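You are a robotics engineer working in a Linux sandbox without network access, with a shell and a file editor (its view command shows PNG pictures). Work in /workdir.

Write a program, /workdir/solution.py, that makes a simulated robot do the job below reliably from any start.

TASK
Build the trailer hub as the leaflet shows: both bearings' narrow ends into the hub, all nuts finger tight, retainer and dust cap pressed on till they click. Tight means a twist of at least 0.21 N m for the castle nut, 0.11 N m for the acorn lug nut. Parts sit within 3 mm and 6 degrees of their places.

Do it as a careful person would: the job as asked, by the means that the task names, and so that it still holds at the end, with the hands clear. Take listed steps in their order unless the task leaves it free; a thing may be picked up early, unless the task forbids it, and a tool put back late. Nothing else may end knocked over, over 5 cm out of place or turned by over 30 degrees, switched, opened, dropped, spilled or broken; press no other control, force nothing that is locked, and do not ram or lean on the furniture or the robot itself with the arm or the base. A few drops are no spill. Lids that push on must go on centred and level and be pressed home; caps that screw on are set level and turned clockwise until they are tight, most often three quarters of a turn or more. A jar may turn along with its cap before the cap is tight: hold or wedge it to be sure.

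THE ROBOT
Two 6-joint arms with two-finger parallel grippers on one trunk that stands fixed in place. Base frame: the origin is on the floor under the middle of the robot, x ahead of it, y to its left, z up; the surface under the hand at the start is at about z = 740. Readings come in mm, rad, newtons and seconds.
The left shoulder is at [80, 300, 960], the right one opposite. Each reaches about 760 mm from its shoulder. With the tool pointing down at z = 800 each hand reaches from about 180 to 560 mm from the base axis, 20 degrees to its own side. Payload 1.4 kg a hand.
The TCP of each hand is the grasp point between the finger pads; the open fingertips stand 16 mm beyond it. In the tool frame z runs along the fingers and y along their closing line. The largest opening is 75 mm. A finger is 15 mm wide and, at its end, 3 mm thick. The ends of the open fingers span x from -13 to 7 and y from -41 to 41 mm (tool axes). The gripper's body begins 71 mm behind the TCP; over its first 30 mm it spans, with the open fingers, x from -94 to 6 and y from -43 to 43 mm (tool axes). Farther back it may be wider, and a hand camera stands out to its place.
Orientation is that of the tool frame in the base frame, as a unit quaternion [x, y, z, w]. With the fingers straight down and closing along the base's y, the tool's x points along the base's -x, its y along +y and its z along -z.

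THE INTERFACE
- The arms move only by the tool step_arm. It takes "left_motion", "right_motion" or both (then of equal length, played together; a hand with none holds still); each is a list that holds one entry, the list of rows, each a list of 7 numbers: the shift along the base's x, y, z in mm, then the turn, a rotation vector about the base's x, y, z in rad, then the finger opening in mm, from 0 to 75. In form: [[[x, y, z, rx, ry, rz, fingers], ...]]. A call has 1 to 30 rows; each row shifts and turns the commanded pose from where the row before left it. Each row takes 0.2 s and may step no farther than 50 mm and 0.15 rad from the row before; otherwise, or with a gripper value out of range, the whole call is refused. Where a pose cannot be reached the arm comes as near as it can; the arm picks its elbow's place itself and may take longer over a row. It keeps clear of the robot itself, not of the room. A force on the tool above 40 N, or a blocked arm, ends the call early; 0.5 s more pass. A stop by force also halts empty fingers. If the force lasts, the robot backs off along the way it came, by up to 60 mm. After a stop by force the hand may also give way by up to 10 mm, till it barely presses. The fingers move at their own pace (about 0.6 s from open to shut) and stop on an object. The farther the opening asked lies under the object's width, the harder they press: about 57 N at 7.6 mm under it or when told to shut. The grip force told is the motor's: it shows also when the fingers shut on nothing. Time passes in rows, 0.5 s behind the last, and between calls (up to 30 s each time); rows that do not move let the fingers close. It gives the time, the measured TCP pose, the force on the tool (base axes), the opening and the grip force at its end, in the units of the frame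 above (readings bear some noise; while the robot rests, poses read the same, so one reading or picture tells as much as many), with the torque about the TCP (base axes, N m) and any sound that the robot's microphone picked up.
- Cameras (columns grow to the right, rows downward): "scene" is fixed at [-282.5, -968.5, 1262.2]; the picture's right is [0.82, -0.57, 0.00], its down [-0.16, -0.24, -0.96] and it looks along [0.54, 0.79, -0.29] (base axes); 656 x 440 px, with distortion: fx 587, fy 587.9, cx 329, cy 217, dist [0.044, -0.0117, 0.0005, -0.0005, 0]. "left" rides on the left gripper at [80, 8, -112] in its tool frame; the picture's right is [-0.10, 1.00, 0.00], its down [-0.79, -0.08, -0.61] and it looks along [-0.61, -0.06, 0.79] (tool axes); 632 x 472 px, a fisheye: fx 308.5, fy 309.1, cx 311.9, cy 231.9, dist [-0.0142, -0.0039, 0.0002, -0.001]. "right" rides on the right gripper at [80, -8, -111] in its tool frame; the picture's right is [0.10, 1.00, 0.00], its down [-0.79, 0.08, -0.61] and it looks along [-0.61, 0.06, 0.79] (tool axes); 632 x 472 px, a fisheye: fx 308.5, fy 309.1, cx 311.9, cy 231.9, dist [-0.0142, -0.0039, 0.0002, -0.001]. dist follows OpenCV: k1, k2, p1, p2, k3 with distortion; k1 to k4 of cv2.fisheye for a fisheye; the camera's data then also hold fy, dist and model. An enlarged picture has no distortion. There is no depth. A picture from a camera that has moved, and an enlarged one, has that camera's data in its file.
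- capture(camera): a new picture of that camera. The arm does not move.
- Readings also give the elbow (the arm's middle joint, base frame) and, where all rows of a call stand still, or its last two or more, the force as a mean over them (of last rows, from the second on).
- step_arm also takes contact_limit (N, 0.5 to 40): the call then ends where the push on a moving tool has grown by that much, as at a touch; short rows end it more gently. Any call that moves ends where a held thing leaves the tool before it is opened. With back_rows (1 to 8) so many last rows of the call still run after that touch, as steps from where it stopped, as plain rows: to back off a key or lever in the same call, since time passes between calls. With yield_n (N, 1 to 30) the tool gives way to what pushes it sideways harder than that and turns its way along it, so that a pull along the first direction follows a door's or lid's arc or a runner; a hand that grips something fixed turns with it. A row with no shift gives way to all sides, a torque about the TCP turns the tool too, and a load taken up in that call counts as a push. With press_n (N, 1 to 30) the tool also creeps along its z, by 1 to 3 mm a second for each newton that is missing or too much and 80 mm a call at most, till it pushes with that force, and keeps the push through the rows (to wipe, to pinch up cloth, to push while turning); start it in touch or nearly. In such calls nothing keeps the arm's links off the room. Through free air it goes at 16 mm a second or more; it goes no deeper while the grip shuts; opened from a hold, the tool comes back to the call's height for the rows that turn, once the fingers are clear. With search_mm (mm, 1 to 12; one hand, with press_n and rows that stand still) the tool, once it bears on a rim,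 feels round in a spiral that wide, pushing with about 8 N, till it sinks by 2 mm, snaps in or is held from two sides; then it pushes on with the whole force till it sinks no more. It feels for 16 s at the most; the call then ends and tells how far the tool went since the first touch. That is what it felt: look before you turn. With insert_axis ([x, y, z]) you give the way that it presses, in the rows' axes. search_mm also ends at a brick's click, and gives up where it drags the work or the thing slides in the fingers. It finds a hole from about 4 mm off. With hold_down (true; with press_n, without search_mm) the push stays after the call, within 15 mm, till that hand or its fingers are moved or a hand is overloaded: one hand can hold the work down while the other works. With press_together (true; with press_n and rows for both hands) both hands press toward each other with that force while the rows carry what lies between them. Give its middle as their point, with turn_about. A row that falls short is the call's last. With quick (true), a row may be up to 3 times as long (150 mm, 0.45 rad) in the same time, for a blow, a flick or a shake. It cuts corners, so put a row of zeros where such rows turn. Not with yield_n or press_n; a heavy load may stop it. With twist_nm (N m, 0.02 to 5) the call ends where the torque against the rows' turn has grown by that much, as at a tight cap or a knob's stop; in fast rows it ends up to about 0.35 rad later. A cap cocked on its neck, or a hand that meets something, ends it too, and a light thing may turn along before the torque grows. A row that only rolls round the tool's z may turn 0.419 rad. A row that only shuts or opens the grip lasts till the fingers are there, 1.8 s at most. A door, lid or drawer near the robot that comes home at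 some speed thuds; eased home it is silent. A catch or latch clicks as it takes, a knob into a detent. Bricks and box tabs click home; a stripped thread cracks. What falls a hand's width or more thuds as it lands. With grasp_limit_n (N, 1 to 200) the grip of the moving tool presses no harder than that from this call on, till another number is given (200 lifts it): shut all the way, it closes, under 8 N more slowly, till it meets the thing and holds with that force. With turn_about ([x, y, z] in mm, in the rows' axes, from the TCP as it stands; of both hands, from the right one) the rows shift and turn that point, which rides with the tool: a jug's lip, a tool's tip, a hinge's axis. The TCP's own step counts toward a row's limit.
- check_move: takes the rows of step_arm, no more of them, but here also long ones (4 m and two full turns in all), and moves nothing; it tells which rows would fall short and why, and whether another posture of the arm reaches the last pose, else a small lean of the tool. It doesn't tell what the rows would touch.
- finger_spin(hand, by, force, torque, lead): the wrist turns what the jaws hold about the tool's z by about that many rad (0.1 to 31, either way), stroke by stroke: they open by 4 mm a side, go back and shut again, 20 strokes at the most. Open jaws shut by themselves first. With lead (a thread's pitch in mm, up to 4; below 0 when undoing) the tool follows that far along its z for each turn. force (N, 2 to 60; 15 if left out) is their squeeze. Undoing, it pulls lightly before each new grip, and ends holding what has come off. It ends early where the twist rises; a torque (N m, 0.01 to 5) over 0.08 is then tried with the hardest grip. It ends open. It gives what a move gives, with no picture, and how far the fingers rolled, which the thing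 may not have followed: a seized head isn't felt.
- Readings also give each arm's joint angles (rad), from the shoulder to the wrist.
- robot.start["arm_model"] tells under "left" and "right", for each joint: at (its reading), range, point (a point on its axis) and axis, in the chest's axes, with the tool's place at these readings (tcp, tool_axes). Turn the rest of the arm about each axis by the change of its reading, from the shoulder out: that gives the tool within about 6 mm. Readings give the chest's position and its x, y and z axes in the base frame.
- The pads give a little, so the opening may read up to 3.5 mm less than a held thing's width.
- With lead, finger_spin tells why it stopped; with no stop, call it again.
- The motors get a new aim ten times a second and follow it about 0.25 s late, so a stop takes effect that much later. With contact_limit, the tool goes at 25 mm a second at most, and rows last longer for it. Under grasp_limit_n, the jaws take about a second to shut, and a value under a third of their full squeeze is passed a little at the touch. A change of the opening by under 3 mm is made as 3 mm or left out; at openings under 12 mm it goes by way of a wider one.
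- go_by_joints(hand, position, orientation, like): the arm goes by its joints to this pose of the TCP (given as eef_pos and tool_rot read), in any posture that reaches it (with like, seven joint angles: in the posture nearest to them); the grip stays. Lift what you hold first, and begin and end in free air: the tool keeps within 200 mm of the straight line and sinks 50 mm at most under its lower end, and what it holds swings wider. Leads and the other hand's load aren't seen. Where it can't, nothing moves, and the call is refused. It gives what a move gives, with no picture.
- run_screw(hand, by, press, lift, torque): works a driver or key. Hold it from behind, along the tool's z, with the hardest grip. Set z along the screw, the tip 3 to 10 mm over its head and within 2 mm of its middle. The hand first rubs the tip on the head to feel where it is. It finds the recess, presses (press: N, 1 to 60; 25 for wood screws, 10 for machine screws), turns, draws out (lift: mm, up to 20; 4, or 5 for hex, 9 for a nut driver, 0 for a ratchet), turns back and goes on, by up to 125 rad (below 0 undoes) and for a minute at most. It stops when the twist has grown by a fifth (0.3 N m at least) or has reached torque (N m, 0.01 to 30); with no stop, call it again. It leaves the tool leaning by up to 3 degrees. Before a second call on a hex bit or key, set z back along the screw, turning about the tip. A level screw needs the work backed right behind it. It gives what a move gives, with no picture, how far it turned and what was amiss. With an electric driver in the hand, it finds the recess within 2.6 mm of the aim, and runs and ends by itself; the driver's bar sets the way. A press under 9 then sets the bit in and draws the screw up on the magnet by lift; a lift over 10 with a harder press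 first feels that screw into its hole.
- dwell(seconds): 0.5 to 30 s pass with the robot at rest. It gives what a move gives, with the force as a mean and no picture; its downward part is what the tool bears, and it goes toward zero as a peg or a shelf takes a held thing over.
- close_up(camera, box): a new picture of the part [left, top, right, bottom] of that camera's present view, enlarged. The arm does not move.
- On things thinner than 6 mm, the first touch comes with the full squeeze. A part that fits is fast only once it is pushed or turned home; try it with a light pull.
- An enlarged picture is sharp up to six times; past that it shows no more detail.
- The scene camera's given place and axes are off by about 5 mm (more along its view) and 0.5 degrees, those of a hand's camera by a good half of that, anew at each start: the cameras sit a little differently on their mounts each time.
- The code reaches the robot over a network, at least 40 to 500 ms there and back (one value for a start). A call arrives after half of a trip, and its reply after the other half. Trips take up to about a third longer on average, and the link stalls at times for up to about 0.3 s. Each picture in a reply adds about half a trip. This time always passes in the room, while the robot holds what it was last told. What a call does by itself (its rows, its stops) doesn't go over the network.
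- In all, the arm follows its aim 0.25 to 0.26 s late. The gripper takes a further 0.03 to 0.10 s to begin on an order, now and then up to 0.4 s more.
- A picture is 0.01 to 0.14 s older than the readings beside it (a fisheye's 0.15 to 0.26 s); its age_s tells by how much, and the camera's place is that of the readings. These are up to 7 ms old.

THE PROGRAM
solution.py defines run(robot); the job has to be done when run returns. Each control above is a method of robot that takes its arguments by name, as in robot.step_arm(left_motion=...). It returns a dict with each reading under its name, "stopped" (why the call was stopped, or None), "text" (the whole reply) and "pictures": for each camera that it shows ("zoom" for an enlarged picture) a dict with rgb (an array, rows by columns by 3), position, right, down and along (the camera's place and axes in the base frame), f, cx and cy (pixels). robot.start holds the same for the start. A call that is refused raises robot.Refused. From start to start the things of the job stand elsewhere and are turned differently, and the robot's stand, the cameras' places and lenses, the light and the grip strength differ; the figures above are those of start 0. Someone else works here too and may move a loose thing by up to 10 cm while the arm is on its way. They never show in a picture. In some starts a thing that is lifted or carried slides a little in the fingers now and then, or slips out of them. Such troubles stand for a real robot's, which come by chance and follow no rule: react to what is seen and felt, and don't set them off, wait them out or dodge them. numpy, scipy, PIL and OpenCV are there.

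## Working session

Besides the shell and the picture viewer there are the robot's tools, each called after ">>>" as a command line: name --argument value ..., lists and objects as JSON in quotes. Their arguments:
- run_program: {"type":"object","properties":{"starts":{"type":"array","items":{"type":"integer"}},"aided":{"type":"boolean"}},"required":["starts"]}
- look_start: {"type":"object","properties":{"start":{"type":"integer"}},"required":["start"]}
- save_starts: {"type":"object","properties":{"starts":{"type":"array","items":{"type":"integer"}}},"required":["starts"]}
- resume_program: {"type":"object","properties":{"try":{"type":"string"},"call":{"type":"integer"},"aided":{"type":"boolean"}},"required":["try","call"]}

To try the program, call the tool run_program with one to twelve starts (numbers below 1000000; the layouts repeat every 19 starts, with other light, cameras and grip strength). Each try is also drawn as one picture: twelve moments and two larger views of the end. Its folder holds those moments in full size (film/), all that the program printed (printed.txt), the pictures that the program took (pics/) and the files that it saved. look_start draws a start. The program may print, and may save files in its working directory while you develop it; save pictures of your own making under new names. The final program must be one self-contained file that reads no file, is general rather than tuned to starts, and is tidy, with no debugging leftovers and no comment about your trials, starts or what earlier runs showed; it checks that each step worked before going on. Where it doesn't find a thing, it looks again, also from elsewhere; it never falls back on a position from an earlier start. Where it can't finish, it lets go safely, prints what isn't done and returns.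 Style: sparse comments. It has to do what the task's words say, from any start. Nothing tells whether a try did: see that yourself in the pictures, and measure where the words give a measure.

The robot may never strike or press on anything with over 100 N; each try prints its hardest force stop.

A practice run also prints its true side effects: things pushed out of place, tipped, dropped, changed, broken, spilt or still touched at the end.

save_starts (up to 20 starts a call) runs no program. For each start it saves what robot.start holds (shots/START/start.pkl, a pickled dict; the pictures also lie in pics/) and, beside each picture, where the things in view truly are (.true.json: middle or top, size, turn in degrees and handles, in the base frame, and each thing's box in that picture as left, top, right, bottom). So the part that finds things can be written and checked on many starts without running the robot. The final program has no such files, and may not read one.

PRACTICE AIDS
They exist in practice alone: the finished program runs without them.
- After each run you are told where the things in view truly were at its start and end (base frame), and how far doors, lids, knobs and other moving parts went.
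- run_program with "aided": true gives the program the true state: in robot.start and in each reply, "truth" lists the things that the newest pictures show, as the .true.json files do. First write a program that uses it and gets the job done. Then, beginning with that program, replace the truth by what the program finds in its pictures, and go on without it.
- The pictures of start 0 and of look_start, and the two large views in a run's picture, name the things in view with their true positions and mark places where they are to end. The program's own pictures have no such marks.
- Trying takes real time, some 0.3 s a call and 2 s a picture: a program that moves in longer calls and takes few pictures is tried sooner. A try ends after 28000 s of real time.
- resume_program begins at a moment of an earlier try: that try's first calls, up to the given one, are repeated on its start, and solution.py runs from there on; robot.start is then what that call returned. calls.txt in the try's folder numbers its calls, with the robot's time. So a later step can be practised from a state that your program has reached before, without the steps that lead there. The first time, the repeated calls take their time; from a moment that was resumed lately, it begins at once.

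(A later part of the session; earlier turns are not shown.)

```bash
cd /workdir; python3 -c "
import json,glob
for s in range(19):
    seen={}
    for c in ['scene','left','right']:
        for t in json.load(open(f'shots/{s}/pics/000_{c}.true.json'))['things']:
            seen[(t['name'],tuple(t['centre']))]=t
    print('---',s)
    for k,t in sorted(seen.items()):
        print('  ',t['name'],t['centre'],t['size'],t['yaw'],t['tilt'],t['foot_top_z'], {a:b for a,b in t.items() if a not in ('name','centre','size','yaw','tilt','foot_top_z','box')} or '')
" | head -330
```

```text
--- 0
   acorn lug nut [369.0, -117.0, 760.0] [22.0, 21.0, 34.0] 5.0 93 [749.0, 771.0] 
   acorn lug nut [406.0, -10.0, 752.0] [22.0, 21.0, 34.0] 123.0 108 [737.0, 768.0] 
   acorn lug nut [488.0, -303.0, 750.0] [22.0, 21.0, 34.0] 100.0 93 [739.0, 761.0] 
   acorn lug nut [582.0, -135.0, 750.0] [22.0, 21.0, 34.0] 133.0 92 [735.0, 765.0] 
   acorn lug nut [585.0, -192.0, 750.0] [22.0, 21.0, 34.0] -145.0 93 [739.0, 761.0] 
   alloy wheel hub [389.0, 363.0, 777.0] [142.0, 143.0, 75.0] 4.0 0 [740.0, 815.0] 
   castle nut [515.0, 171.0, 754.0] [33.0, 29.0, 16.0] -21.0 27 [737.0, 771.0] 
   hub dust cap [280.0, 187.0, 758.0] [55.0, 55.0, 36.0] -99.0 0 [740.0, 776.0] 
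   hub grease seal [276.0, -129.0, 745.0] [50.0, 50.0, 10.0] -108.0 0 [740.0, 750.0] 
   hub parts board [425.0, -155.0, 749.0] [260.0, 240.0, 18.0] -90.0 0 [740.0, 758.0] 
   leaflet [753.0, 110.0, 873.0] [420.0, 193.0, 265.0] -104.0 0 [740.0, 1005.0] 
   nut retainer [519.0, 88.0, 754.0] [40.0, 40.0, 14.0] 88.0 22 [740.0, 768.0] 
   spindle washer [435.0, -240.0, 759.0] [37.0, 37.0, 3.0] -90.0 0 [758.0, 761.0] 
   tapered hub bearing [350.0, -230.0, 757.0] [43.0, 43.0, 14.0] -90.0 180 [750.0, 764.0] 
   tapered hub bearing [454.0, -177.0, 757.0] [43.0, 43.0, 14.0] -34.0 0 [750.0, 764.0] 
--- 1
   acorn lug nut [299.0, -101.0, 750.0] [22.0, 21.0, 34.0] -171.0 93 [739.0, 761.0] 
   acorn lug nut [335.0, 65.0, 750.0] [22.0, 21.0, 34.0] 42.0 93 [739.0, 761.0] 
   acorn lug nut [428.0, 178.0, 750.0] [22.0, 21.0, 34.0] 2.0 93 [739.0, 761.0] 
   acorn lug nut [609.0, 16.0, 750.0] [22.0, 21.0, 34.0] -82.0 93 [739.0, 761.0] 
   acorn lug nut [649.0, -147.0, 750.0] [22.0, 21.0, 34.0] 145.0 92 [735.0, 765.0] 
   alloy wheel hub [520.0, 395.0, 777.0] [142.0, 143.0, 75.0] 10.0 0 [740.0, 815.0] 
   castle nut [396.0, 245.0, 748.0] [33.0, 29.0, 16.0] -160.0 0 [740.0, 756.0] 
   hub dust cap [359.0, 431.0, 758.0] [55.0, 55.0, 36.0] -142.0 0 [740.0, 776.0] 
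   hub grease seal [620.0, -264.0, 751.0] [50.0, 50.0, 10.0] -6.0 14 [738.0, 763.0] 
   hub parts board [490.0, -136.0, 749.0] [260.0, 240.0, 18.0] -80.0 0 [740.0, 758.0] 
   leaflet [787.0, 252.0, 873.0] [420.0, 193.0, 265.0] -89.0 0 [740.0, 1005.0] 
   nut retainer [336.0, 168.0, 747.0] [40.0, 40.0, 14.0] -77.0 0 [740.0, 754.0] 
   spindle washer [514.0, -218.0, 759.0] [37.0, 37.0, 3.0] -80.0 0 [758.0, 761.0] 
   tapered hub bearing [428.0, -222.0, 757.0] [43.0, 43.0, 14.0] -80.0 180 [750.0, 764.0] 
   tapered hub bearing [619.0, 162.0, 747.0] [43.0, 43.0, 14.0] -76.0 0 [740.0, 754.0] 
--- 2
   acorn lug nut [235.0, 125.0, 750.0] [22.0, 21.0, 34.0] -42.0 93 [739.0, 761.0] 
   acorn lug nut [307.0, 225.0, 750.0] [22.0, 21.0, 34.0] 170.0 93 [739.0, 761.0] 
   acorn lug nut [437.0, -206.0, 750.0] [22.0, 21.0, 34.0] 149.0 93 [739.0, 761.0] 
   acorn lug nut [486.0, -3.0, 750.0] [22.0, 21.0, 34.0] -9.0 92 [735.0, 765.0] 
   acorn lug nut [533.0, 172.0, 750.0] [22.0, 21.0, 34.0] 120.0 93 [739.0, 761.0] 
   alloy wheel hub [392.0, 498.0, 777.0] [142.0, 143.0, 75.0] 173.0 0 [740.0, 815.0] 
   castle nut [294.0, 305.0, 748.0] [33.0, 29.0, 16.0] 57.0 0 [740.0, 756.0] 
   hub dust cap [252.0, 497.0, 758.0] [55.0, 55.0, 36.0] 118.0 0 [740.0, 776.0] 
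   hub grease seal [244.0, 370.0, 745.0] [50.0, 50.0, 10.0] -85.0 0 [740.0, 750.0] 
   hub parts board [347.0, -44.0, 749.0] [260.0, 240.0, 18.0] -94.0 0 [740.0, 758.0] 
   leaflet [707.0, 279.0, 873.0] [420.0, 193.0, 265.0] -93.0 0 [740.0, 1005.0] 
   nut retainer [568.0, -88.0, 747.0] [40.0, 40.0, 14.0] 147.0 0 [740.0, 754.0] 
   spindle washer [350.0, -130.0, 759.0] [37.0, 37.0, 3.0] -94.0 0 [758.0, 761.0] 
   tapered hub bearing [266.0, -113.0, 757.0] [43.0, 43.0, 14.0] -94.0 180 [750.0, 764.0] 
   tapered hub bearing [337.0, -32.0, 757.0] [43.0, 43.0, 14.0] -138.0 0 [750.0, 764.0] 
--- 3
   acorn lug nut [273.0, -129.0, 750.0] [22.0, 21.0, 34.0] 35.0 93 [739.0, 761.0] 
   acorn lug nut [334.0, 67.0, 750.0] [22.0, 21.0, 34.0] -28.0 93 [739.0, 761.0] 
   acorn lug nut [381.0, -257.0, 750.0] [22.0, 21.0, 34.0] -35.0 93 [739.0, 761.0] 
   acorn lug nut [528.0, -64.0, 760.0] [22.0, 21.0, 34.0] 125.0 93 [749.0, 771.0] 
   acorn lug nut [589.0, -211.0, 750.0] [22.0, 21.0, 34.0] 61.0 93 [739.0, 761.0] 
   alloy wheel hub [422.0, 322.0, 777.0] [142.0, 143.0, 75.0] -149.0 0 [740.0, 815.0] 
   castle nut [581.0, 291.0, 748.0] [33.0, 29.0, 16.0] 150.0 0 [740.0, 756.0] 
   hub dust cap [274.0, 166.0, 758.0] [55.0, 55.0, 36.0] -120.0 0 [740.0, 776.0] 
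   hub grease seal [435.0, 46.0, 750.0] [50.0, 50.0, 10.0] 56.0 13 [738.0, 763.0] 
   hub parts board [425.0, -105.0, 749.0] [260.0, 240.0, 18.0] -90.0 0 [740.0, 758.0] 
   leaflet [756.0, 216.0, 873.0] [420.0, 193.0, 265.0] -89.0 0 [740.0, 1005.0] 
   nut retainer [448.0, -31.0, 757.0] [40.0, 40.0, 14.0] 55.0 0 [750.0, 764.0] 
   spindle washer [435.0, -190.0, 759.0] [37.0, 37.0, 3.0] -90.0 0 [758.0, 761.0] 
   tapered hub bearing [257.0, -10.0, 747.0] [43.0, 43.0, 14.0] 52.0 0 [740.0, 754.0] 
   tapered hub bearing [350.0, -180.0, 757.0] [43.0, 43.0, 14.0] -90.0 180 [750.0, 764.0] 
--- 4
   acorn lug nut [332.0, -52.0, 750.0] [22.0, 21.0, 34.0] -107.0 92 [735.0, 765.0] 
   acorn lug nut [375.0, 193.0, 750.0] [22.0, 21.0, 34.0] 120.0 93 [739.0, 761.0] 
   acorn lug nut [506.0, 92.0, 760.0] [22.0, 21.0, 34.0] 5.0 93 [749.0, 771.0] 
   acorn lug nut [634.0, 327.0, 750.0] [22.0, 21.0, 34.0] -163.0 93 [739.0, 761.0] 
   acorn lug nut [646.0, -22.0, 750.0] [22.0, 21.0, 34.0] -101.0 93 [739.0, 761.0] 
   alloy wheel hub [343.0, 332.0, 777.0] [142.0, 143.0, 75.0] 146.0 0 [740.0, 815.0] 
   castle nut [620.0, 225.0, 748.0] [33.0, 29.0, 16.0] -116.0 0 [740.0, 756.0] 
   copper head gasket [380.0, -695.0, 755.0] [124.0, 104.0, 2.0] -90.0 0 [754.0, 756.0] 
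   gasket rest [380.0, -695.0, 747.0] [90.0, 100.0, 14.0] -90.0 0 [740.0, 754.0] 
   hub dust cap [368.0, 572.0, 758.0] [55.0, 55.0, 36.0] -128.0 0 [740.0, 776.0] 
   hub grease seal [492.0, 410.0, 745.0] [50.0, 50.0, 10.0] -16.0 0 [740.0, 750.0] 
   hub parts board [475.0, 45.0, 749.0] [260.0, 240.0, 18.0] -90.0 0 [740.0, 758.0] 
   nut retainer [591.0, 394.0, 747.0] [40.0, 40.0, 14.0] -9.0 0 [740.0, 754.0] 
   spindle washer [485.0, -40.0, 759.0] [37.0, 37.0, 3.0] -90.0 0 [758.0, 761.0] 
   tapered hub bearing [400.0, -30.0, 757.0] [43.0, 43.0, 14.0] -90.0 180 [750.0, 764.0] 
   tapered hub bearing [665.0, 105.0, 747.0] [43.0, 43.0, 14.0] -19.0 0 [740.0, 754.0] 
--- 5
   acorn lug nut [289.0, 24.0, 750.0] [22.0, 21.0, 34.0] 118.0 93 [739.0, 761.0] 
   acorn lug nut [415.0, 290.0, 750.0] [22.0, 21.0, 34.0] -164.0 93 [739.0, 761.0] 
   acorn lug nut [542.0, -127.0, 750.0] [22.0, 21.0, 34.0] 72.0 93 [739.0, 761.0] 
   acorn lug nut [596.0, -118.0, 750.0] [22.0, 21.0, 34.0] 65.0 93 [739.0, 761.0] 
   acorn lug nut [640.0, 297.0, 750.0] [22.0, 21.0, 34.0] 176.0 93 [739.0, 761.0] 
   alloy wheel hub [508.0, 450.0, 777.0] [142.0, 143.0, 75.0] -47.0 0 [740.0, 815.0] 
   castle nut [357.0, 320.0, 748.0] [33.0, 29.0, 16.0] 40.0 0 [740.0, 756.0] 
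   copper head gasket [380.0, -695.0, 755.0] [124.0, 104.0, 2.0] -90.0 0 [754.0, 756.0] 
   hub dust cap [319.0, 423.0, 758.0] [55.0, 55.0, 36.0] -110.0 0 [740.0, 776.0] 
   hub grease seal [341.0, 168.0, 751.0] [50.0, 50.0, 10.0] 106.0 15 [737.0, 765.0] 
   hub parts board [477.0, 57.0, 749.0] [260.0, 240.0, 18.0] -83.0 0 [740.0, 758.0] 
   leaflet [812.0, 326.0, 873.0] [420.0, 193.0, 265.0] -95.0 0 [740.0, 1005.0] 
   nut retainer [550.0, 38.0, 757.0] [40.0, 40.0, 14.0] -175.0 0 [750.0, 764.0] 
   spindle washer [497.0, -26.0, 759.0] [37.0, 37.0, 3.0] -83.0 0 [758.0, 761.0] 
   tapered hub bearing [411.0, -26.0, 757.0] [43.0, 43.0, 14.0] -83.0 180 [750.0, 764.0] 
   tapered hub bearing [492.0, 128.0, 757.0] [43.0, 43.0, 14.0] -120.0 0 [750.0, 764.0] 
--- 6
   acorn lug nut [276.0, -135.0, 750.0] [22.0, 21.0, 34.0] 104.0 93 [739.0, 761.0] 
   acorn lug nut [380.0, 323.0, 755.0] [22.0, 21.0, 34.0] -99.0 124 [735.0, 774.0] 
   acorn lug nut [572.0, 103.0, 750.0] [22.0, 21.0, 34.0] -111.0 92 [735.0, 765.0] 
   acorn lug nut [574.0, -44.0, 759.0] [22.0, 21.0, 34.0] -126.0 90 [749.0, 770.0] 
   acorn lug nut [579.0, 209.0, 750.0] [22.0, 21.0, 34.0] 30.0 93 [739.0, 761.0] 
   alloy wheel hub [516.0, 407.0, 777.0] [142.0, 143.0, 75.0] -84.0 0 [740.0, 815.0] 
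   castle nut [309.0, 294.0, 748.0] [33.0, 29.0, 16.0] 5.0 0 [740.0, 756.0] 
   hub dust cap [295.0, 384.0, 758.0] [55.0, 55.0, 36.0] -32.0 0 [740.0, 776.0] 
   hub grease seal [565.0, -181.0, 750.0] [50.0, 50.0, 10.0] -1.0 13 [739.0, 762.0] 
   hub parts board [459.0, -31.0, 749.0] [260.0, 240.0, 18.0] -104.0 0 [740.0, 758.0] 
   leaflet [766.0, 227.0, 873.0] [420.0, 193.0, 265.0] -95.0 0 [740.0, 1005.0] 
   nut retainer [563.0, 272.0, 747.0] [40.0, 40.0, 14.0] -95.0 0 [740.0, 754.0] 
   spindle washer [448.0, -116.0, 759.0] [37.0, 37.0, 3.0] -104.0 0 [758.0, 761.0] 
   tapered hub bearing [368.0, -85.0, 757.0] [43.0, 43.0, 14.0] -104.0 180 [750.0, 764.0] 
   tapered hub bearing [425.0, -31.0, 757.0] [43.0, 43.0, 14.0] 97.0 0 [750.0, 764.0] 
--- 7
   acorn lug nut [388.0, 154.0, 750.0] [22.0, 21.0, 34.0] -117.0 93 [739.0, 761.0] 
   acorn lug nut [445.0, -44.0, 760.0] [22.0, 21.0, 34.0] 170.0 93 [749.0, 771.0] 
   acorn lug nut [481.0, -246.0, 750.0] [22.0, 21.0, 34.0] 158.0 93 [739.0, 761.0] 
   acorn lug nut [515.0, 86.0, 750.0] [22.0, 21.0, 34.0] 90.0 93 [739.0, 761.0] 
   acorn lug nut [601.0, 236.0, 750.0] [22.0, 21.0, 34.0] -97.0 93 [739.0, 761.0] 
   alloy wheel hub [543.0, 440.0, 777.0] [142.0, 143.0, 75.0] 35.0 0 [740.0, 815.0] 
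   castle nut [317.0, 200.0, 748.0] [33.0, 29.0, 16.0] -179.0 0 [740.0, 756.0] 
   hub dust cap [365.0, 492.0, 758.0] [55.0, 55.0, 36.0] 164.0 0 [740.0, 776.0] 
   hub grease seal [328.0, -123.0, 745.0] [50.0, 50.0, 10.0] 7.0 0 [740.0, 750.0] 
   hub parts board [475.0, -55.0, 749.0] [260.0, 240.0, 18.0] -90.0 0 [740.0, 758.0] 
   leaflet [791.0, 115.0, 873.0] [420.0, 193.0, 265.0] -100.0 0 [740.0, 1005.0] 
   nut retainer [427.0, 219.0, 753.0] [40.0, 40.0, 14.0] -138.0 19 [737.0, 769.0] 
   spindle washer [485.0, -140.0, 759.0] [37.0, 37.0, 3.0] -90.0 0 [758.0, 761.0] 
   tapered hub bearing [400.0, -130.0, 757.0] [43.0, 43.0, 14.0] -90.0 180 [750.0, 764.0] 
   tapered hub bearing [449.0, 101.0, 747.0] [43.0, 43.0, 14.0] -31.0 0 [740.0, 754.0] 
--- 8
   acorn lug nut [394.0, 436.0, 750.0] [22.0, 21.0, 34.0] 145.0 93 [739.0, 761.0] 
   acorn lug nut [452.0, -101.0, 750.0] [22.0, 21.0, 34.0] -36.0 93 [739.0, 761.0] 
   acorn lug nut [517.0, 437.0, 750.0] [22.0, 21.0, 34.0] 50.0 93 [739.0, 761.0] 
   acorn lug nut [526.0, 35.0, 760.0] [22.0, 21.0, 34.0] 89.0 92 [748.0, 772.0] 
   acorn lug nut [567.0, -20.0, 750.0] [22.0, 21.0, 34.0] 0.0 91 [735.0, 765.0] 
   alloy wheel hub [411.0, 590.0, 777.0] [142.0, 143.0, 75.0] 35.0 0 [740.0, 815.0] 
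   castle nut [588.0, 340.0, 748.0] [33.0, 29.0, 16.0] 145.0 0 [740.0, 756.0] 
   copper head gasket [330.0, -695.0, 755.0] [124.0, 104.0, 2.0] -90.0 0 [754.0, 756.0] 
   hub dust cap [288.0, 388.0, 758.0] [55.0, 55.0, 36.0] 99.0 0 [740.0, 776.0] 
   hub grease seal [320.0, -122.0, 745.0] [50.0, 50.0, 10.0] -113.0 0 [740.0, 750.0] 
   hub parts board [439.0, 54.0, 749.0] [260.0, 240.0, 18.0] -93.0 0 [740.0, 758.0] 
   leaflet [768.0, 305.0, 873.0] [420.0, 193.0, 265.0] -100.0 0 [740.0, 1005.0] 
   nut retainer [476.0, 36.0, 757.0] [40.0, 40.0, 14.0] 178.0 0 [750.0, 764.0] 
   spindle washer [445.0, -32.0, 759.0] [37.0, 37.0, 3.0] -93.0 0 [758.0, 761.0] 
   tapered hub bearing [323.0, 285.0, 747.0] [43.0, 43.0, 14.0] 150.0 0 [740.0, 754.0] 
   tapered hub bearing [361.0, -18.0, 757.0] [43.0, 43.0, 14.0] -93.0 180 [750.0, 764.0] 
--- 9
   acorn lug nut [345.0, -89.0, 750.0] [22.0, 21.0, 34.0] -159.0 93 [739.0, 761.0] 
   acorn lug nut [390.0, -209.0, 750.0] [22.0, 21.0, 34.0] 67.0 93 [739.0, 761.0] 
   acorn lug nut [395.0, -133.0, 750.0] [22.0, 21.0, 34.0] -35.0 93 [739.0, 761.0] 
   acorn lug nut [576.0, -55.0, 760.0] [22.0, 21.0, 34.0] -17.0 93 [749.0, 771.0] 
   acorn lug nut [675.0, 19.0, 750.0] [22.0, 21.0, 34.0] -161.0 93 [739.0, 761.0] 
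   alloy wheel hub [570.0, 272.0, 777.0] [142.0, 143.0, 75.0] -132.0 0 [740.0, 815.0] 
   castle nut [390.0, -290.0, 748.0] [33.0, 29.0, 16.0] -36.0 0 [740.0, 756.0] 
   hub dust cap [372.0, 270.0, 758.0] [55.0, 55.0, 36.0] -11.0 0 [740.0, 776.0] 
   hub grease seal [484.0, -97.0, 755.0] [50.0, 50.0, 10.0] 73.0 0 [750.0, 760.0] 
   hub parts board [534.0, -97.0, 749.0] [260.0, 240.0, 18.0] -92.0 0 [740.0, 758.0] 
   nut retainer [679.0, -275.0, 747.0] [40.0, 40.0, 14.0] -16.0 0 [740.0, 754.0] 
   spindle washer [542.0, -182.0, 759.0] [37.0, 37.0, 3.0] -92.0 0 [758.0, 761.0] 
   tapered hub bearing [360.0, 23.0, 747.0] [43.0, 43.0, 14.0] 165.0 0 [740.0, 754.0] 
   tapered hub bearing [457.0, -170.0, 757.0] [43.0, 43.0, 14.0] -92.0 180 [750.0, 764.0] 
--- 10
   acorn lug nut [249.0, -60.0, 750.0] [22.0, 21.0, 34.0] 107.0 93 [739.0, 761.0] 
   acorn lug nut [275.0, 9.0, 750.0] [22.0, 21.0, 34.0] -120.0 93 [739.0, 761.0] 
   acorn lug nut [346.0, 178.0, 750.0] [22.0, 21.0, 34.0] -141.0 92 [735.0, 765.0] 
   acorn lug nut [539.0, -130.0, 759.0] [22.0, 21.0, 34.0] -94.0 90 [749.0, 770.0] 
   acorn lug nut [574.0, 66.0, 750.0] [22.0, 21.0, 34.0] 29.0 93 [739.0, 761.0] 
   alloy wheel hub [498.0, 435.0, 777.0] [142.0, 143.0, 75.0] 6.0 0 [740.0, 815.0] 
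   castle nut [299.0, 211.0, 748.0] [33.0, 29.0, 16.0] 3.0 0 [740.0, 756.0] 
   hub dust cap [315.0, 576.0, 758.0] [55.0, 55.0, 36.0] -67.0 0 [740.0, 776.0] 
   hub grease seal [312.0, 413.0, 745.0] [50.0, 50.0, 10.0] 89.0 0 [740.0, 750.0] 
   hub parts board [425.0, -5.0, 749.0] [260.0, 240.0, 18.0] -90.0 0 [740.0, 758.0] 
   leaflet [736.0, 155.0, 873.0] [420.0, 193.0, 265.0] -97.0 0 [740.0, 1005.0] 
   nut retainer [296.0, 81.0, 754.0] [40.0, 40.0, 14.0] -103.0 23 [738.0, 770.0] 
   spindle washer [435.0, -90.0, 759.0] [37.0, 37.0, 3.0] -90.0 0 [758.0, 761.0] 
   tapered hub bearing [350.0, -80.0, 757.0] [43.0, 43.0, 14.0] -90.0 180 [750.0, 764.0] 
   tapered hub bearing [356.0, 343.0, 747.0] [43.0, 43.0, 14.0] 110.0 0 [740.0, 754.0] 
--- 11
   acorn lug nut [284.0, 92.0, 750.0] [22.0, 21.0, 34.0] -112.0 93 [739.0, 761.0] 
   acorn lug nut [292.0, -5.0, 753.0] [22.0, 21.0, 34.0] -124.0 105 [737.0, 768.0] 
   acorn lug nut [359.0, -96.0, 760.0] [22.0, 21.0, 34.0] 63.0 93 [749.0, 771.0] 
   acorn lug nut [376.0, 66.0, 750.0] [22.0, 21.0, 34.0] 39.0 93 [739.0, 761.0] 
   acorn lug nut [586.0, 182.0, 750.0] [22.0, 21.0, 34.0] -10.0 93 [739.0, 761.0] 
   alloy wheel hub [465.0, 352.0, 777.0] [142.0, 143.0, 75.0] 40.0 0 [740.0, 815.0] 
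   castle nut [340.0, 193.0, 748.0] [33.0, 29.0, 16.0] -133.0 0 [740.0, 756.0] 
   hub dust cap [264.0, 411.0, 758.0] [55.0, 55.0, 36.0] 23.0 0 [740.0, 776.0] 
   hub grease seal [613.0, -236.0, 745.0] [50.0, 50.0, 10.0] 36.0 0 [740.0, 750.0] 
   hub parts board [430.0, -110.0, 749.0] [260.0, 240.0, 18.0] -90.0 0 [740.0, 758.0] 
   leaflet [719.0, 46.0, 873.0] [420.0, 193.0, 265.0] -88.0 0 [740.0, 1005.0] 
   nut retainer [489.0, -54.0, 757.0] [40.0, 40.0, 14.0] 0.0 0 [750.0, 764.0] 
   spindle washer [439.0, -195.0, 759.0] [37.0, 37.0, 3.0] -90.0 0 [758.0, 761.0] 
   tapered hub bearing [300.0, -258.0, 752.0] [43.0, 43.0, 14.0] -161.0 14 [738.0, 767.0] 
   tapered hub bearing [355.0, -185.0, 757.0] [43.0, 43.0, 14.0] -90.0 180 [750.0, 764.0] 
--- 12
   acorn lug nut [444.0, -112.0, 760.0] [22.0, 21.0, 34.0] 173.0 93 [749.0, 771.0] 
   acorn lug nut [503.0, 138.0, 760.0] [22.0, 21.0, 34.0] -119.0 93 [749.0, 771.0] 
   acorn lug nut [552.0, 56.0, 756.0] [22.0, 21.0, 34.0] 8.0 68 [740.0, 772.0] 
   acorn lug nut [558.0, 202.0, 759.0] [22.0, 21.0, 34.0] -65.0 90 [749.0, 770.0] 
   acorn lug nut [595.0, -62.0, 760.0] [22.0, 21.0, 34.0] -146.0 93 [749.0, 771.0] 
   alloy wheel hub [521.0, 452.0, 777.0] [142.0, 143.0, 75.0] -180.0 0 [740.0, 815.0] 
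   castle nut [510.0, 340.0, 748.0] [33.0, 29.0, 16.0] -118.0 0 [740.0, 756.0] 
   hub dust cap [340.0, 251.0, 758.0] [55.0, 55.0, 36.0] 121.0 0 [740.0, 776.0] 
   hub grease seal [327.0, -33.0, 745.0] [50.0, 50.0, 10.0] 176.0 0 [740.0, 750.0] 
   hub parts board [506.0, -92.0, 749.0] [260.0, 240.0, 18.0] -82.0 0 [740.0, 758.0] 
   leaflet [782.0, 93.0, 873.0] [420.0, 193.0, 265.0] -96.0 0 [740.0, 1005.0] 
   nut retainer [345.0, 163.0, 747.0] [40.0, 40.0, 14.0] -42.0 0 [740.0, 754.0] 
   spindle washer [527.0, -175.0, 759.0] [37.0, 37.0, 3.0] -82.0 0 [758.0, 761.0] 
   tapered hub bearing [437.0, 161.0, 756.0] [43.0, 43.0, 14.0] 7.0 28 [739.0, 774.0] 
   tapered hub bearing [441.0, -176.0, 757.0] [43.0, 43.0, 14.0] -82.0 180 [750.0, 764.0] 
--- 13
   acorn lug nut [253.0, -204.0, 750.0] [22.0, 21.0, 34.0] -37.0 92 [735.0, 765.0] 
   acorn lug nut [284.0, -8.0, 750.0] [22.0, 21.0, 34.0] 124.0 93 [739.0, 761.0] 
   acorn lug nut [478.0, 156.0, 760.0] [22.0, 21.0, 34.0] -151.0 93 [749.0, 771.0] 
   acorn lug nut [567.0, -44.0, 750.0] [22.0, 21.0, 34.0] 93.0 93 [739.0, 761.0] 
   acorn lug nut [575.0, -109.0, 750.0] [22.0, 21.0, 34.0] -152.0 92 [735.0, 765.0] 
   alloy wheel hub [444.0, 377.0, 777.0] [142.0, 143.0, 75.0] -81.0 0 [740.0, 815.0] 
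   castle nut [252.0, -121.0, 748.0] [33.0, 29.0, 16.0] 132.0 0 [740.0, 756.0] 
   hub dust cap [268.0, 250.0, 758.0] [55.0, 55.0, 36.0] -173.0 0 [740.0, 776.0] 
   hub grease seal [319.0, -98.0, 755.0] [50.0, 50.0, 10.0] 77.0 0 [750.0, 760.0] 
   hub parts board [425.0, -155.0, 749.0] [260.0, 240.0, 18.0] -90.0 0 [740.0, 758.0] 
   leaflet [756.0, 85.0, 873.0] [420.0, 193.0, 265.0] -79.0 0 [740.0, 1005.0] 
   nut retainer [584.0, -333.0, 747.0] [40.0, 40.0, 14.0] -139.0 0 [740.0, 754.0] 
   spindle washer [435.0, -240.0, 759.0] [37.0, 37.0, 3.0] -90.0 0 [758.0, 761.0] 
   tapered hub bearing [319.0, 70.0, 747.0] [43.0, 43.0, 14.0] 19.0 0 [740.0, 754.0] 
   tapered hub bearing [350.0, -230.0, 757.0] [43.0, 43.0, 14.0] -90.0 180 [750.0, 764.0] 
--- 14
   acorn lug nut [244.0, -203.0, 750.0] [22.0, 21.0, 34.0] 114.0 93 [739.0, 761.0] 
   acorn lug nut [371.0, 46.0, 750.0] [22.0, 21.0, 34.0] -158.0 93 [739.0, 761.0] 
   acorn lug nut [452.0, -46.0, 760.0] [22.0, 21.0, 34.0] 85.0 93 [749.0, 771.0] 
   acorn lug nut [532.0, 134.0, 750.0] [22.0, 21.0, 34.0] 79.0 93 [739.0, 761.0] 
   acorn lug nut [569.0, 138.0, 750.0] [22.0, 21.0, 34.0] -11.0 93 [739.0, 761.0] 
   alloy wheel hub [506.0, 394.0, 777.0] [142.0, 143.0, 75.0] 158.0 0 [740.0, 815.0] 
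   castle nut [487.0, -283.0, 748.0] [33.0, 29.0, 16.0] 48.0 0 [740.0, 756.0] 
   hub dust cap [326.0, 287.0, 758.0] [55.0, 55.0, 36.0] 91.0 0 [740.0, 776.0] 
   hub grease seal [584.0, -35.0, 745.0] [50.0, 50.0, 10.0] 173.0 0 [740.0, 750.0] 
   hub parts board [425.0, -105.0, 749.0] [260.0, 240.0, 18.0] -90.0 0 [740.0, 758.0] 
   leaflet [761.0, 214.0, 873.0] [420.0, 193.0, 265.0] -90.0 0 [740.0, 1005.0] 
   nut retainer [270.0, 80.0, 747.0] [40.0, 40.0, 14.0] -151.0 0 [740.0, 754.0] 
   spindle washer [435.0, -190.0, 759.0] [37.0, 37.0, 3.0] -90.0 0 [758.0, 761.0] 
   tapered hub bearing [304.0, 184.0, 747.0] [43.0, 43.0, 14.0] -179.0 0 [740.0, 754.0] 
   tapered hub bearing [350.0, -180.0, 757.0] [43.0, 43.0, 14.0] -90.0 180 [750.0, 764.0] 
--- 15
   acorn lug nut [278.0, -225.0, 750.0] [22.0, 21.0, 34.0] 120.0 93 [739.0, 761.0] 
   acorn lug nut [332.0, 88.0, 750.0] [22.0, 21.0, 34.0] -55.0 93 [739.0, 761.0] 
   acorn lug nut [380.0, 3.0, 750.0] [22.0, 21.0, 34.0] 107.0 93 [739.0, 761.0] 
   acorn lug nut [467.0, -322.0, 750.0] [22.0, 21.0, 34.0] -138.0 93 [739.0, 761.0] 
   acorn lug nut [584.0, -24.0, 750.0] [22.0, 21.0, 34.0] -167.0 93 [739.0, 761.0] 
   alloy wheel hub [485.0, 357.0, 777.0] [142.0, 143.0, 75.0] 80.0 0 [740.0, 815.0] 
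   castle nut [512.0, 18.0, 753.0] [33.0, 29.0, 16.0] 31.0 25 [740.0, 767.0] 
   hub dust cap [309.0, 224.0, 758.0] [55.0, 55.0, 36.0] -109.0 0 [740.0, 776.0] 
   hub grease seal [581.0, 124.0, 745.0] [50.0, 50.0, 10.0] 61.0 0 [740.0, 750.0] 
   hub parts board [425.0, -155.0, 749.0] [260.0, 240.0, 18.0] -90.0 0 [740.0, 758.0] 
   leaflet [767.0, 77.0, 873.0] [420.0, 193.0, 265.0] -80.0 0 [740.0, 1005.0] 
   nut retainer [336.0, -164.0, 757.0] [40.0, 40.0, 14.0] 32.0 0 [750.0, 764.0] 
   spindle washer [435.0, -240.0, 759.0] [37.0, 37.0, 3.0] -90.0 0 [758.0, 761.0] 
   tapered hub bearing [312.0, -44.0, 757.0] [43.0, 43.0, 14.0] -123.0 0 [750.0, 764.0] 
   tapered hub bearing [350.0, -230.0, 757.0] [43.0, 43.0, 14.0] -90.0 180 [750.0, 764.0] 
--- 16
   acorn lug nut [408.0, 11.0, 760.0] [22.0, 21.0, 34.0] -80.0 93 [749.0, 771.0] 
   acorn lug nut [442.0, -100.0, 760.0] [22.0, 21.0, 34.0] -54.0 93 [749.0, 771.0] 
   acorn lug nut [519.0, -52.0, 760.0] [22.0, 21.0, 34.0] -65.0 93 [749.0, 771.0] 
   acorn lug nut [621.0, -160.0, 750.0] [22.0, 21.0, 34.0] 91.0 93 [739.0, 761.0] 
   acorn lug nut [638.0, 32.0, 750.0] [22.0, 21.0, 34.0] 22.0 93 [739.0, 761.0] 
   alloy wheel hub [389.0, 182.0, 777.0] [142.0, 143.0, 75.0] -123.0 0 [740.0, 815.0] 
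   castle nut [483.0, -272.0, 748.0] [33.0, 29.0, 16.0] 169.0 0 [740.0, 756.0] 
   hub dust cap [514.0, 337.0, 758.0] [55.0, 55.0, 36.0] 164.0 0 [740.0, 776.0] 
   hub grease seal [351.0, -28.0, 754.0] [50.0, 50.0, 10.0] -163.0 22 [738.0, 770.0] 
   hub parts board [475.0, -105.0, 749.0] [260.0, 240.0, 18.0] -90.0 0 [740.0, 758.0] 
   leaflet [781.0, 81.0, 873.0] [420.0, 193.0, 265.0] -89.0 0 [740.0, 1005.0] 
   nut retainer [553.0, -214.0, 757.0] [40.0, 40.0, 14.0] -93.0 0 [750.0, 764.0] 
   spindle washer [485.0, -190.0, 759.0] [37.0, 37.0, 3.0] -90.0 0 [758.0, 761.0] 
   tapered hub bearing [329.0, -135.0, 747.0] [43.0, 43.0, 14.0] 85.0 0 [740.0, 754.0] 
   tapered hub bearing [400.0, -180.0, 757.0] [43.0, 43.0, 14.0] -90.0 180 [750.0, 764.0] 
--- 17
   acorn lug nut [348.0, -99.0, 750.0] [22.0, 21.0, 34.0] -97.0 93 [739.0, 761.0] 
   acorn lug nut [539.0, -23.0, 760.0] [22.0, 21.0, 34.0] 76.0 93 [749.0, 771.0] 
   acorn lug nut [555.0, -91.0, 760.0] [22.0, 21.0, 34.0] -167.0 93 [749.0, 771.0] 
   acorn lug nut [569.0, 192.0, 755.0] [22.0, 21.0, 34.0] 85.0 128 [736.0, 775.0] 
   acorn lug nut [618.0, 239.0, 750.0] [22.0, 21.0, 34.0] -24.0 93 [739.0, 761.0] 
   alloy wheel hub [398.0, 406.0, 777.0] [142.0, 143.0, 75.0] 104.0 0 [740.0, 815.0] 
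   castle nut [585.0, 313.0, 748.0] [33.0, 29.0, 16.0] -121.0 0 [740.0, 756.0] 
   hub dust cap [360.0, 237.0, 758.0] [55.0, 55.0, 36.0] -31.0 0 [740.0, 776.0] 
   hub grease seal [307.0, -19.0, 745.0] [50.0, 50.0, 10.0] -37.0 0 [740.0, 750.0] 
   hub parts board [494.0, -90.0, 749.0] [260.0, 240.0, 18.0] -91.0 0 [740.0, 758.0] 
   leaflet [818.0, 177.0, 873.0] [420.0, 193.0, 265.0] -82.0 0 [740.0, 1005.0] 
   nut retainer [344.0, 128.0, 747.0] [40.0, 40.0, 14.0] 96.0 0 [740.0, 754.0] 
   spindle washer [502.0, -175.0, 759.0] [37.0, 37.0, 3.0] -91.0 0 [758.0, 761.0] 
   tapered hub bearing [417.0, -163.0, 757.0] [43.0, 43.0, 14.0] -91.0 180 [750.0, 764.0] 
   tapered hub bearing [562.0, 115.0, 753.0] [43.0, 43.0, 14.0] 150.0 17 [738.0, 769.0] 
--- 18
   acorn lug nut [257.0, 70.0, 750.0] [22.0, 21.0, 34.0] -54.0 93 [739.0, 761.0] 
   acorn lug nut [270.0, -52.0, 750.0] [22.0, 21.0, 34.0] 167.0 93 [739.0, 761.0] 
   acorn lug nut [425.0, -183.0, 750.0] [22.0, 21.0, 34.0] 79.0 93 [739.0, 761.0] 
   acorn lug nut [452.0, 14.0, 760.0] [22.0, 21.0, 34.0] 134.0 93 [749.0, 771.0] 
   acorn lug nut [608.0, -100.0, 750.0] [22.0, 21.0, 34.0] -129.0 93 [739.0, 761.0] 
   alloy wheel hub [435.0, 508.0, 777.0] [142.0, 143.0, 75.0] 34.0 0 [740.0, 815.0] 
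   castle nut [551.0, 147.0, 755.0] [33.0, 29.0, 16.0] -19.0 34 [736.0, 773.0] 
   hub dust cap [275.0, 425.0, 758.0] [55.0, 55.0, 36.0] 121.0 0 [740.0, 776.0] 
   hub grease seal [567.0, 224.0, 745.0] [50.0, 50.0, 10.0] 26.0 0 [740.0, 750.0] 
   hub parts board [426.0, 24.0, 749.0] [260.0, 240.0, 18.0] -90.0 0 [740.0, 758.0] 
   leaflet [731.0, 217.0, 873.0] [420.0, 193.0, 265.0] -87.0 0 [740.0, 1005.0] 
   nut retainer [296.0, -170.0, 747.0] [40.0, 40.0, 14.0] 107.0 0 [740.0, 754.0] 
   spindle washer [436.0, -61.0, 759.0] [37.0, 37.0, 3.0] -90.0 0 [758.0, 761.0] 
   tapered hub bearing [342.0, 278.0, 747.0] [43.0, 43.0, 14.0] 176.0 0 [740.0, 754.0] 
   tapered hub bearing [351.0, -50.0, 757.0] [43.0, 43.0, 14.0] -90.0 180 [750.0, 764.0] 
```

```bash
cd /workdir; cat > solution.py <<'E'
from PIL import Image
def run(robot):
    r = robot.close_up(camera="scene", box=[350,125,500,280])
    print(r["text"])
    r = robot.close_up(camera="scene", box=[280,190,390,290])
    r = robot.close_up(camera="right", box=[420,270,620,472])
    print([m for m in dir(robot) if not m.startswith('_')])
    print({k:(v if k!='rgb' else v.shape) for k,v in r["pictures"]["zoom"].items()})
E
```

```text
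(no output)
```

>>> run_program --starts '[0]' --aided true

```text
start 0: the program ran to its end; ended at 1 s after 3 calls; force stops 0; side effects: none; picture: runs/002_start0/film.png
truly, at the start (base frame, mm): hub grease seal middle [276.0, -129.0, 745.0], turned -108.0 degrees; tapered hub bearing middle [454.0, -177.0, 757.0], turned -34.0 degrees; alloy wheel hub middle [389.0, 363.0, 777.0], turned 4.0 degrees; tapered hub bearing middle [350.0, -230.0, 757.0], turned -90.0 degrees; spindle washer middle [435.0, -240.0, 759.0], turned -90.0 degrees; castle nut middle [515.0, 171.0, 754.0], turned -21.0 degrees; nut retainer middle [519.0, 88.0, 754.0], turned 88.0 degrees; hub dust cap middle [280.0, 187.0, 758.0], turned -99.0 degrees; acorn lug nut middle [585.0, -192.0, 750.0], turned -145.0 degrees; acorn lug nut middle [582.0, -135.0, 750.0], turned 133.0 degrees; acorn lug nut middle [406.0, -10.0, 752.0], turned 123.0 degrees; acorn lug nut middle [369.0, -117.0, 760.0], turned 5.0 degrees; acorn lug nut middle [488.0, -303.0, 750.0], turned 100.0 degrees; hub parts board middle [425.0, -155.0, 749.0], turned -90.0 degrees; leaflet middle [753.0, 110.0, 873.0], turned -104.0 degrees
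truly, at the end (base frame, mm): hub grease seal middle [276.0, -129.0, 745.0], turned -108.0 degrees; tapered hub bearing middle [454.0, -177.0, 757.0], turned -34.0 degrees; alloy wheel hub middle [389.0, 363.0, 777.0], turned 4.0 degrees; tapered hub bearing middle [350.0, -230.0, 757.0], turned -90.0 degrees; spindle washer middle [435.0, -240.0, 759.0], turned -90.0 degrees; castle nut middle [515.0, 171.0, 754.0], turned -21.0 degrees; nut retainer middle [519.0, 88.0, 754.0], turned 88.0 degrees; hub dust cap middle [280.0, 187.0, 758.0], turned -99.0 degrees; acorn lug nut middle [585.0, -192.0, 750.0], turned -145.0 degrees; acorn lug nut middle [582.0, -135.0, 750.0], turned 133.0 degrees; acorn lug nut middle [406.0, -10.0, 752.0], turned 123.0 degrees; acorn lug nut middle [369.0, -117.0, 760.0], turned 5.0 degrees; acorn lug nut middle [488.0, -303.0, 750.0], turned 100.0 degrees; hub parts board middle [425.0, -155.0, 749.0], turned -90.0 degrees; leaflet middle [753.0, 110.0, 873.0], turned -104.0 degrees
2.87 times; it has an f, cx and cy of its own
['Refused', 'start']
{'position': array([ 315.7, -311.2,  995.2]), 'right': array([-0.101 ,  0.9948, -0.0133]), 'down': array([0.7816, 0.0877, 0.6176]), 'along': array([ 0.6156,  0.0519, -0.7864]), 'f': 313.6, 'cx': -40.8, 'cy': -40.8, 'age_s': 0.219, 'rgb': (632, 632, 3)}
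```

```bash
cd /workdir; find runs | head -50; cat runs/002_start0/printed.txt; cat runs/002_start0/calls.txt; cat runs/002_start0/pics/*.json | head -c 3000
```

```text
runs
runs/002_start0
runs/002_start0/film
runs/002_start0/film/01_0s.png
runs/002_start0/film/06_1s.png
runs/002_start0/film/03_0s.png
runs/002_start0/film/08_1s.png
runs/002_start0/film/11_1s.png
runs/002_start0/film/02_0s.png
runs/002_start0/film/00_0s.png
runs/002_start0/film/04_0s.png
runs/002_start0/film/07_1s.png
runs/002_start0/film/10_1s.png
runs/002_start0/film/05_0s.png
runs/002_start0/film/09_1s.png
runs/002_start0/calls.txt
runs/002_start0/solution.py
runs/002_start0/printed.txt
runs/002_start0/pics
runs/002_start0/pics/000_scene.png
runs/002_start0/pics/003_zoom.json
runs/002_start0/pics/000_left.json
runs/002_start0/pics/000_left.png
runs/002_start0/pics/002_zoom.json
runs/002_start0/pics/000_scene.json
runs/002_start0/pics/000_right.png
runs/002_start0/pics/001_zoom.png
runs/002_start0/pics/001_zoom.json
runs/002_start0/pics/003_zoom.png
runs/002_start0/pics/002_zoom.png
runs/002_start0/pics/000_right.json
runs/002_start0/film.png
2.87 times; it has an f, cx and cy of its own
['Refused', 'start']
{'position': array([ 315.7, -311.2,  995.2]), 'right': array([-0.101 ,  0.9948, -0.0133]), 'down': array([0.7816, 0.0877, 0.6176]), 'along': array([ 0.6156,  0.0519, -0.7864]), 'f': 313.6, 'cx': -40.8, 'cy': -40.8, 'age_s': 0.219, 'rgb': (632, 632, 3)}
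1 0.1 s close_up
2 0.4 s close_up
3 0.7 s close_up
{"position": [317.2, 308.5, 993.5], "right": [0.1113, 0.9937, -0.0041], "down": [0.7804, -0.0848, 0.6195], "along": [0.6154, -0.0722, -0.785], "f": 308.5, "cx": 311.9, "cy": 231.9, "fy": 309.1, "dist": [-0.0142, -0.0039, 0.0002, -0.001], "model": "fisheye", "age_s": 0.191}{"position": [315.7, -311.1, 995.2], "right": [-0.1015, 0.9948, -0.013], "down": [0.7817, 0.0879, 0.6175], "along": [0.6153, 0.0525, -0.7865], "f": 308.5, "cx": 311.9, "cy": 231.9, "fy": 309.1, "dist": [-0.0142, -0.0039, 0.0002, -0.001], "model": "fisheye", "age_s": 0.241}{"position": [-282.5, -968.5, 1262.2], "right": [0.8243, -0.5662, 0.0], "down": [-0.1644, -0.2393, -0.9569], "along": [0.5418, 0.7888, -0.2903], "f": 587.0, "cx": 329.0, "cy": 217.0, "fy": 587.9, "dist": [0.044, -0.0117, 0.0005, -0.0005, 0], "model": "radial", "age_s": 0.087}{"position": [-282.5, -968.5, 1262.2], "right": [0.8243, -0.5662, 0.0], "down": [-0.1644, -0.2393, -0.9569], "along": [0.5418, 0.7888, -0.2903], "f": 1684.4, "cx": 53.2, "cy": 263.3, "age_s": 0.104}{"position": [-282.5, -968.5, 1262.2], "right": [0.8243, -0.5662, 0.0], "down": [-0.1644, -0.2393, -0.9569], "along": [0.5418, 0.7888, -0.2903], "f": 2609.4, "cx": 301.2, "cy": 119.8, "age_s": 0.061}{"position": [315.7, -311.2, 995.2], "right": [-0.101, 0.9948, -0.0133], "down": [0.7816, 0.0877, 0.6176], "along": [0.6156, 0.0519, -0.7864], "f": 313.6, "cx": -40.8, "cy": -40.8, "age_s": 0.219}
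```

View /workdir/runs/002_start0/film.png

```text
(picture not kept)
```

```bash
cd /workdir; mkdir -p dev; cat > dev/base0.py <<'E'
import numpy as np, time, pickle
from scipy.spatial.transform import Rotation as Rot
np.set_printoptions(precision=2, suppress=True, linewidth=200)
DOWN = np.array([[-1.,0,0],[0,1,0],[0,0,-1]])
def Rz(a): return Rot.from_rotvec([0,0,a]).as_matrix()
def Ry(a): return Rot.from_rotvec([0,a,0]).as_matrix()
def Rx(a): return Rot.from_rotvec([a,0,0]).as_matrix()
class Arm:
    def __init__(s, robot, side):
        s.robot=robot; s.side=side; s.r=robot.start
        s.p=s.pos().copy(); s.R=s.rot().copy(); s.w=75
    def pos(s): return np.array(s.r[s.side+'_eef_pos'])
    def rot(s): return Rot.from_quat(s.r[s.side+'_tool_rot']).as_matrix()
    def move(s,p=None,R=None,w=None,step=30,astep=0.12,still=0,**kw):
        p=s.p if p is None else np.array(p,float); R=s.R if R is None else R; w=s.w if w is None else w
        d=p-s.p; rv=Rot.from_matrix(R@s.R.T).as_rotvec()
        n=int(max(1,np.ceil(np.linalg.norm(d)/step),np.ceil(np.linalg.norm(rv)/astep)))
        rows=[[*map(float,d/n),*map(float,rv/n),float(w)]]*n+[[0,0,0,0,0,0,float(w)]]*still
        while rows:
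            s.r=s.robot.step_arm(**{s.side+'_motion':[rows[:30]]},**kw); rows=rows[30:]
        s.p=p; s.R=R; s.w=w
        print(s.side,'t',s.r['time_s'],'cmd',p,'err',s.pos()-p,'rerr',np.degrees(Rot.from_matrix(s.rot()@R.T).as_rotvec()),'F',s.r[s.side+'_ft_force'],'T',s.r[s.side+'_ft_torque'],'w',s.r[s.side+'_gripper_width'],s.r['stopped'],list(s.r.get('pictures',{})))
        return s.r
E
cat dev/base0.py > solution.py; cat >> solution.py <<'E'
def run(robot):
    L=Arm(robot,'left'); R=Arm(robot,'right')
    r=L.move([400,250,1000])
    print(r['text'])
    print(r.keys())
    print(r['truth'] if 'truth' in r else None)
    L.move([540,170,960],Rz(-0.25)@Ry(-0.45)@DOWN)
    r=robot.capture(camera='left'); print(r['text'])
    L.move([540,170,1060],Rz(-0.25)@Ry(-0.9)@DOWN)
    r=robot.capture(camera='left')
    L.move([560,170,1040],Rz(-0.25)@Ry(-1.1)@DOWN)
    r=robot.capture(camera='left')
    r=robot.close_up(camera='left',box=[120,30,500,330])
    L.move([540,170,1000],Rz(-0.25)@Ry(-1.1)@DOWN)
    r=robot.capture(camera='left')
E
```

```text
(no output)
```

>>> run_program --starts '[0]' --aided true

```text
start 0: the program ran to its end; ended at 9 s after 10 calls; force stops 0; side effects: none; picture: runs/003_start0/film.png
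truly, at the start (base frame, mm): hub grease seal middle [276.0, -129.0, 745.0], turned -108.0 degrees; tapered hub bearing middle [454.0, -177.0, 757.0], turned -34.0 degrees; alloy wheel hub middle [389.0, 363.0, 777.0], turned 4.0 degrees; tapered hub bearing middle [350.0, -230.0, 757.0], turned -90.0 degrees; spindle washer middle [435.0, -240.0, 759.0], turned -90.0 degrees; castle nut middle [515.0, 171.0, 754.0], turned -21.0 degrees; nut retainer middle [519.0, 88.0, 754.0], turned 88.0 degrees; hub dust cap middle [280.0, 187.0, 758.0], turned -99.0 degrees; acorn lug nut middle [585.0, -192.0, 750.0], turned -145.0 degrees; acorn lug nut middle [582.0, -135.0, 750.0], turned 133.0 degrees; acorn lug nut middle [406.0, -10.0, 752.0], turned 123.0 degrees; acorn lug nut middle [369.0, -117.0, 760.0], turned 5.0 degrees; acorn lug nut middle [488.0, -303.0, 750.0], turned 100.0 degrees; hub parts board middle [425.0, -155.0, 749.0], turned -90.0 degrees; leaflet middle [753.0, 110.0, 873.0], turned -104.0 degrees
truly, at the end (base frame, mm): hub grease seal middle [276.0, -129.0, 745.0], turned -108.0 degrees; tapered hub bearing middle [454.0, -177.0, 757.0], turned -34.0 degrees; alloy wheel hub middle [389.0, 363.0, 777.0], turned 4.0 degrees; tapered hub bearing middle [350.0, -230.0, 757.0], turned -90.0 degrees; spindle washer middle [435.0, -240.0, 759.0], turned -90.0 degrees; castle nut middle [515.0, 171.0, 754.0], turned -21.0 degrees; nut retainer middle [519.0, 88.0, 754.0], turned 88.0 degrees; hub dust cap middle [280.0, 187.0, 758.0], turned -99.0 degrees; acorn lug nut middle [585.0, -192.0, 750.0], turned -145.0 degrees; acorn lug nut middle [582.0, -135.0, 750.0], turned 133.0 degrees; acorn lug nut middle [406.0, -10.0, 752.0], turned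 123.0 degrees; acorn lug nut middle [369.0, -117.0, 760.0], turned 5.0 degrees; acorn lug nut middle [488.0, -303.0, 750.0], turned 100.0 degrees; hub parts board middle [425.0, -155.0, 749.0], turned -90.0 degrees; leaflet middle [753.0, 110.0, 873.0], turned -104.0 degrees
43.0, 14.0], 'yaw': -34.0, 'tilt': 0, 'foot_top_z': [750.0, 764.0]}, {'name': 'alloy wheel hub', 'centre': [389.0, 363.0, 777.0], 'size': [142.0, 143.0, 75.0], 'yaw': 4.0, 'tilt': 0, 'foot_top_z': [740.0, 815.0]}, {'name': 'tapered hub bearing', 'centre': [350.0, -230.0, 757.0], 'size': [43.0, 43.0, 14.0], 'yaw': -90.0, 'tilt': 180, 'foot_top_z': [750.0, 764.0]}, {'name': 'spindle washer', 'centre': [435.0, -240.0, 759.0], 'size': [37.0, 37.0, 3.0], 'yaw': -90.0, 'tilt': 0, 'foot_top_z': [758.0, 761.0]}, {'name': 'castle nut', 'centre': [515.0, 171.0, 754.0], 'size': [33.0, 29.0, 16.0], 'yaw': -21.0, 'tilt': 27, 'foot_top_z': [737.0, 771.0]}, {'name': 'nut retainer', 'centre': [519.0, 88.0, 754.0], 'size': [40.0, 40.0, 14.0], 'yaw': 88.0, 'tilt': 22, 'foot_top_z': [740.0, 768.0]}, {'name': 'hub dust cap', 'centre': [280.0, 187.0, 758.0], 'size': [55.0, 55.0, 36.0], 'yaw': -99.0, 'tilt': 0, 'foot_top_z': [740.0, 776.0]}, {'name': 'acorn lug nut', 'centre': [585.0, -192.0, 750.0], 'size': [22.0, 21.0, 34.0], 'yaw': -145.0, 'tilt': 93, 'foot_top_z': [739.0, 761.0]}, {'name': 'acorn lug nut', 'centre': [582.0, -135.0, 750.0], 'size': [22.0, 21.0, 34.0], 'yaw': 133.0, 'tilt': 92, 'foot_top_z': [735.0, 765.0]}, {'name': 'acorn lug nut', 'centre': [406.0, -10.0, 752.0], 'size': [22.0, 21.0, 34.0], 'yaw': 123.0, 'tilt': 108, 'foot_top_z': [737.0, 768.0]}, {'name': 'acorn lug nut', 'centre': [369.0, -117.0, 760.0], 'size': [22.0, 21.0, 34.0], 'yaw': 5.0, 'tilt': 93, 'foot_top_z': [749.0, 771.0]}, {'name': 'acorn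 lug nut', 'centre': [488.0, -303.0, 750.0], 'size': [22.0, 21.0, 34.0], 'yaw': 100.0, 'tilt': 93, 'foot_top_z': [739.0, 761.0]}, {'name': 'hub parts board', 'centre': [425.0, -155.0, 749.0], 'size': [260.0, 240.0, 18.0], 'yaw': -90.0, 'tilt': 0, 'foot_top_z': [740.0, 758.0]}, {'name': 'leaflet', 'centre': [753.0, 110.0, 873.0], 'size': [420.0, 193.0, 265.0], 'yaw': -104.0, 'tilt': 0, 'foot_top_z': [740.0, 1005.0]}]
left t 3.6 cmd [540. 170. 960.] err [-11.1   5.9   0.7] rerr [-0.17  2.58  1.01] F [-2.4, 0.4, -1.4] T [0.05, 0.09, 0.01] w 75.0 None []
taken
left t 5.3 cmd [ 540.  170. 1060.] err [-3.4  1.1 -9. ] rerr [0.12 2.91 0.3 ] F [2.5, -1.2, 2.3] T [-0.02, 0.06, -0.03] w 75.0 None []
left t 6.7 cmd [ 560.  170. 1040.] err [ -9.   -0.9 -22.5] rerr [1.01 5.69 0.2 ] F [1.7, -0.5, -0.4] T [-0.02, -0.01, 0.0] w 75.0 None []
left t 8.4 cmd [ 540.  170. 1000.] err [ -4.    1.4 -16.5] rerr [0.75 3.66 0.22] F [2.0, 0.0, -0.6] T [0.02, 0.0, -0.02] w 75.0 None []
```

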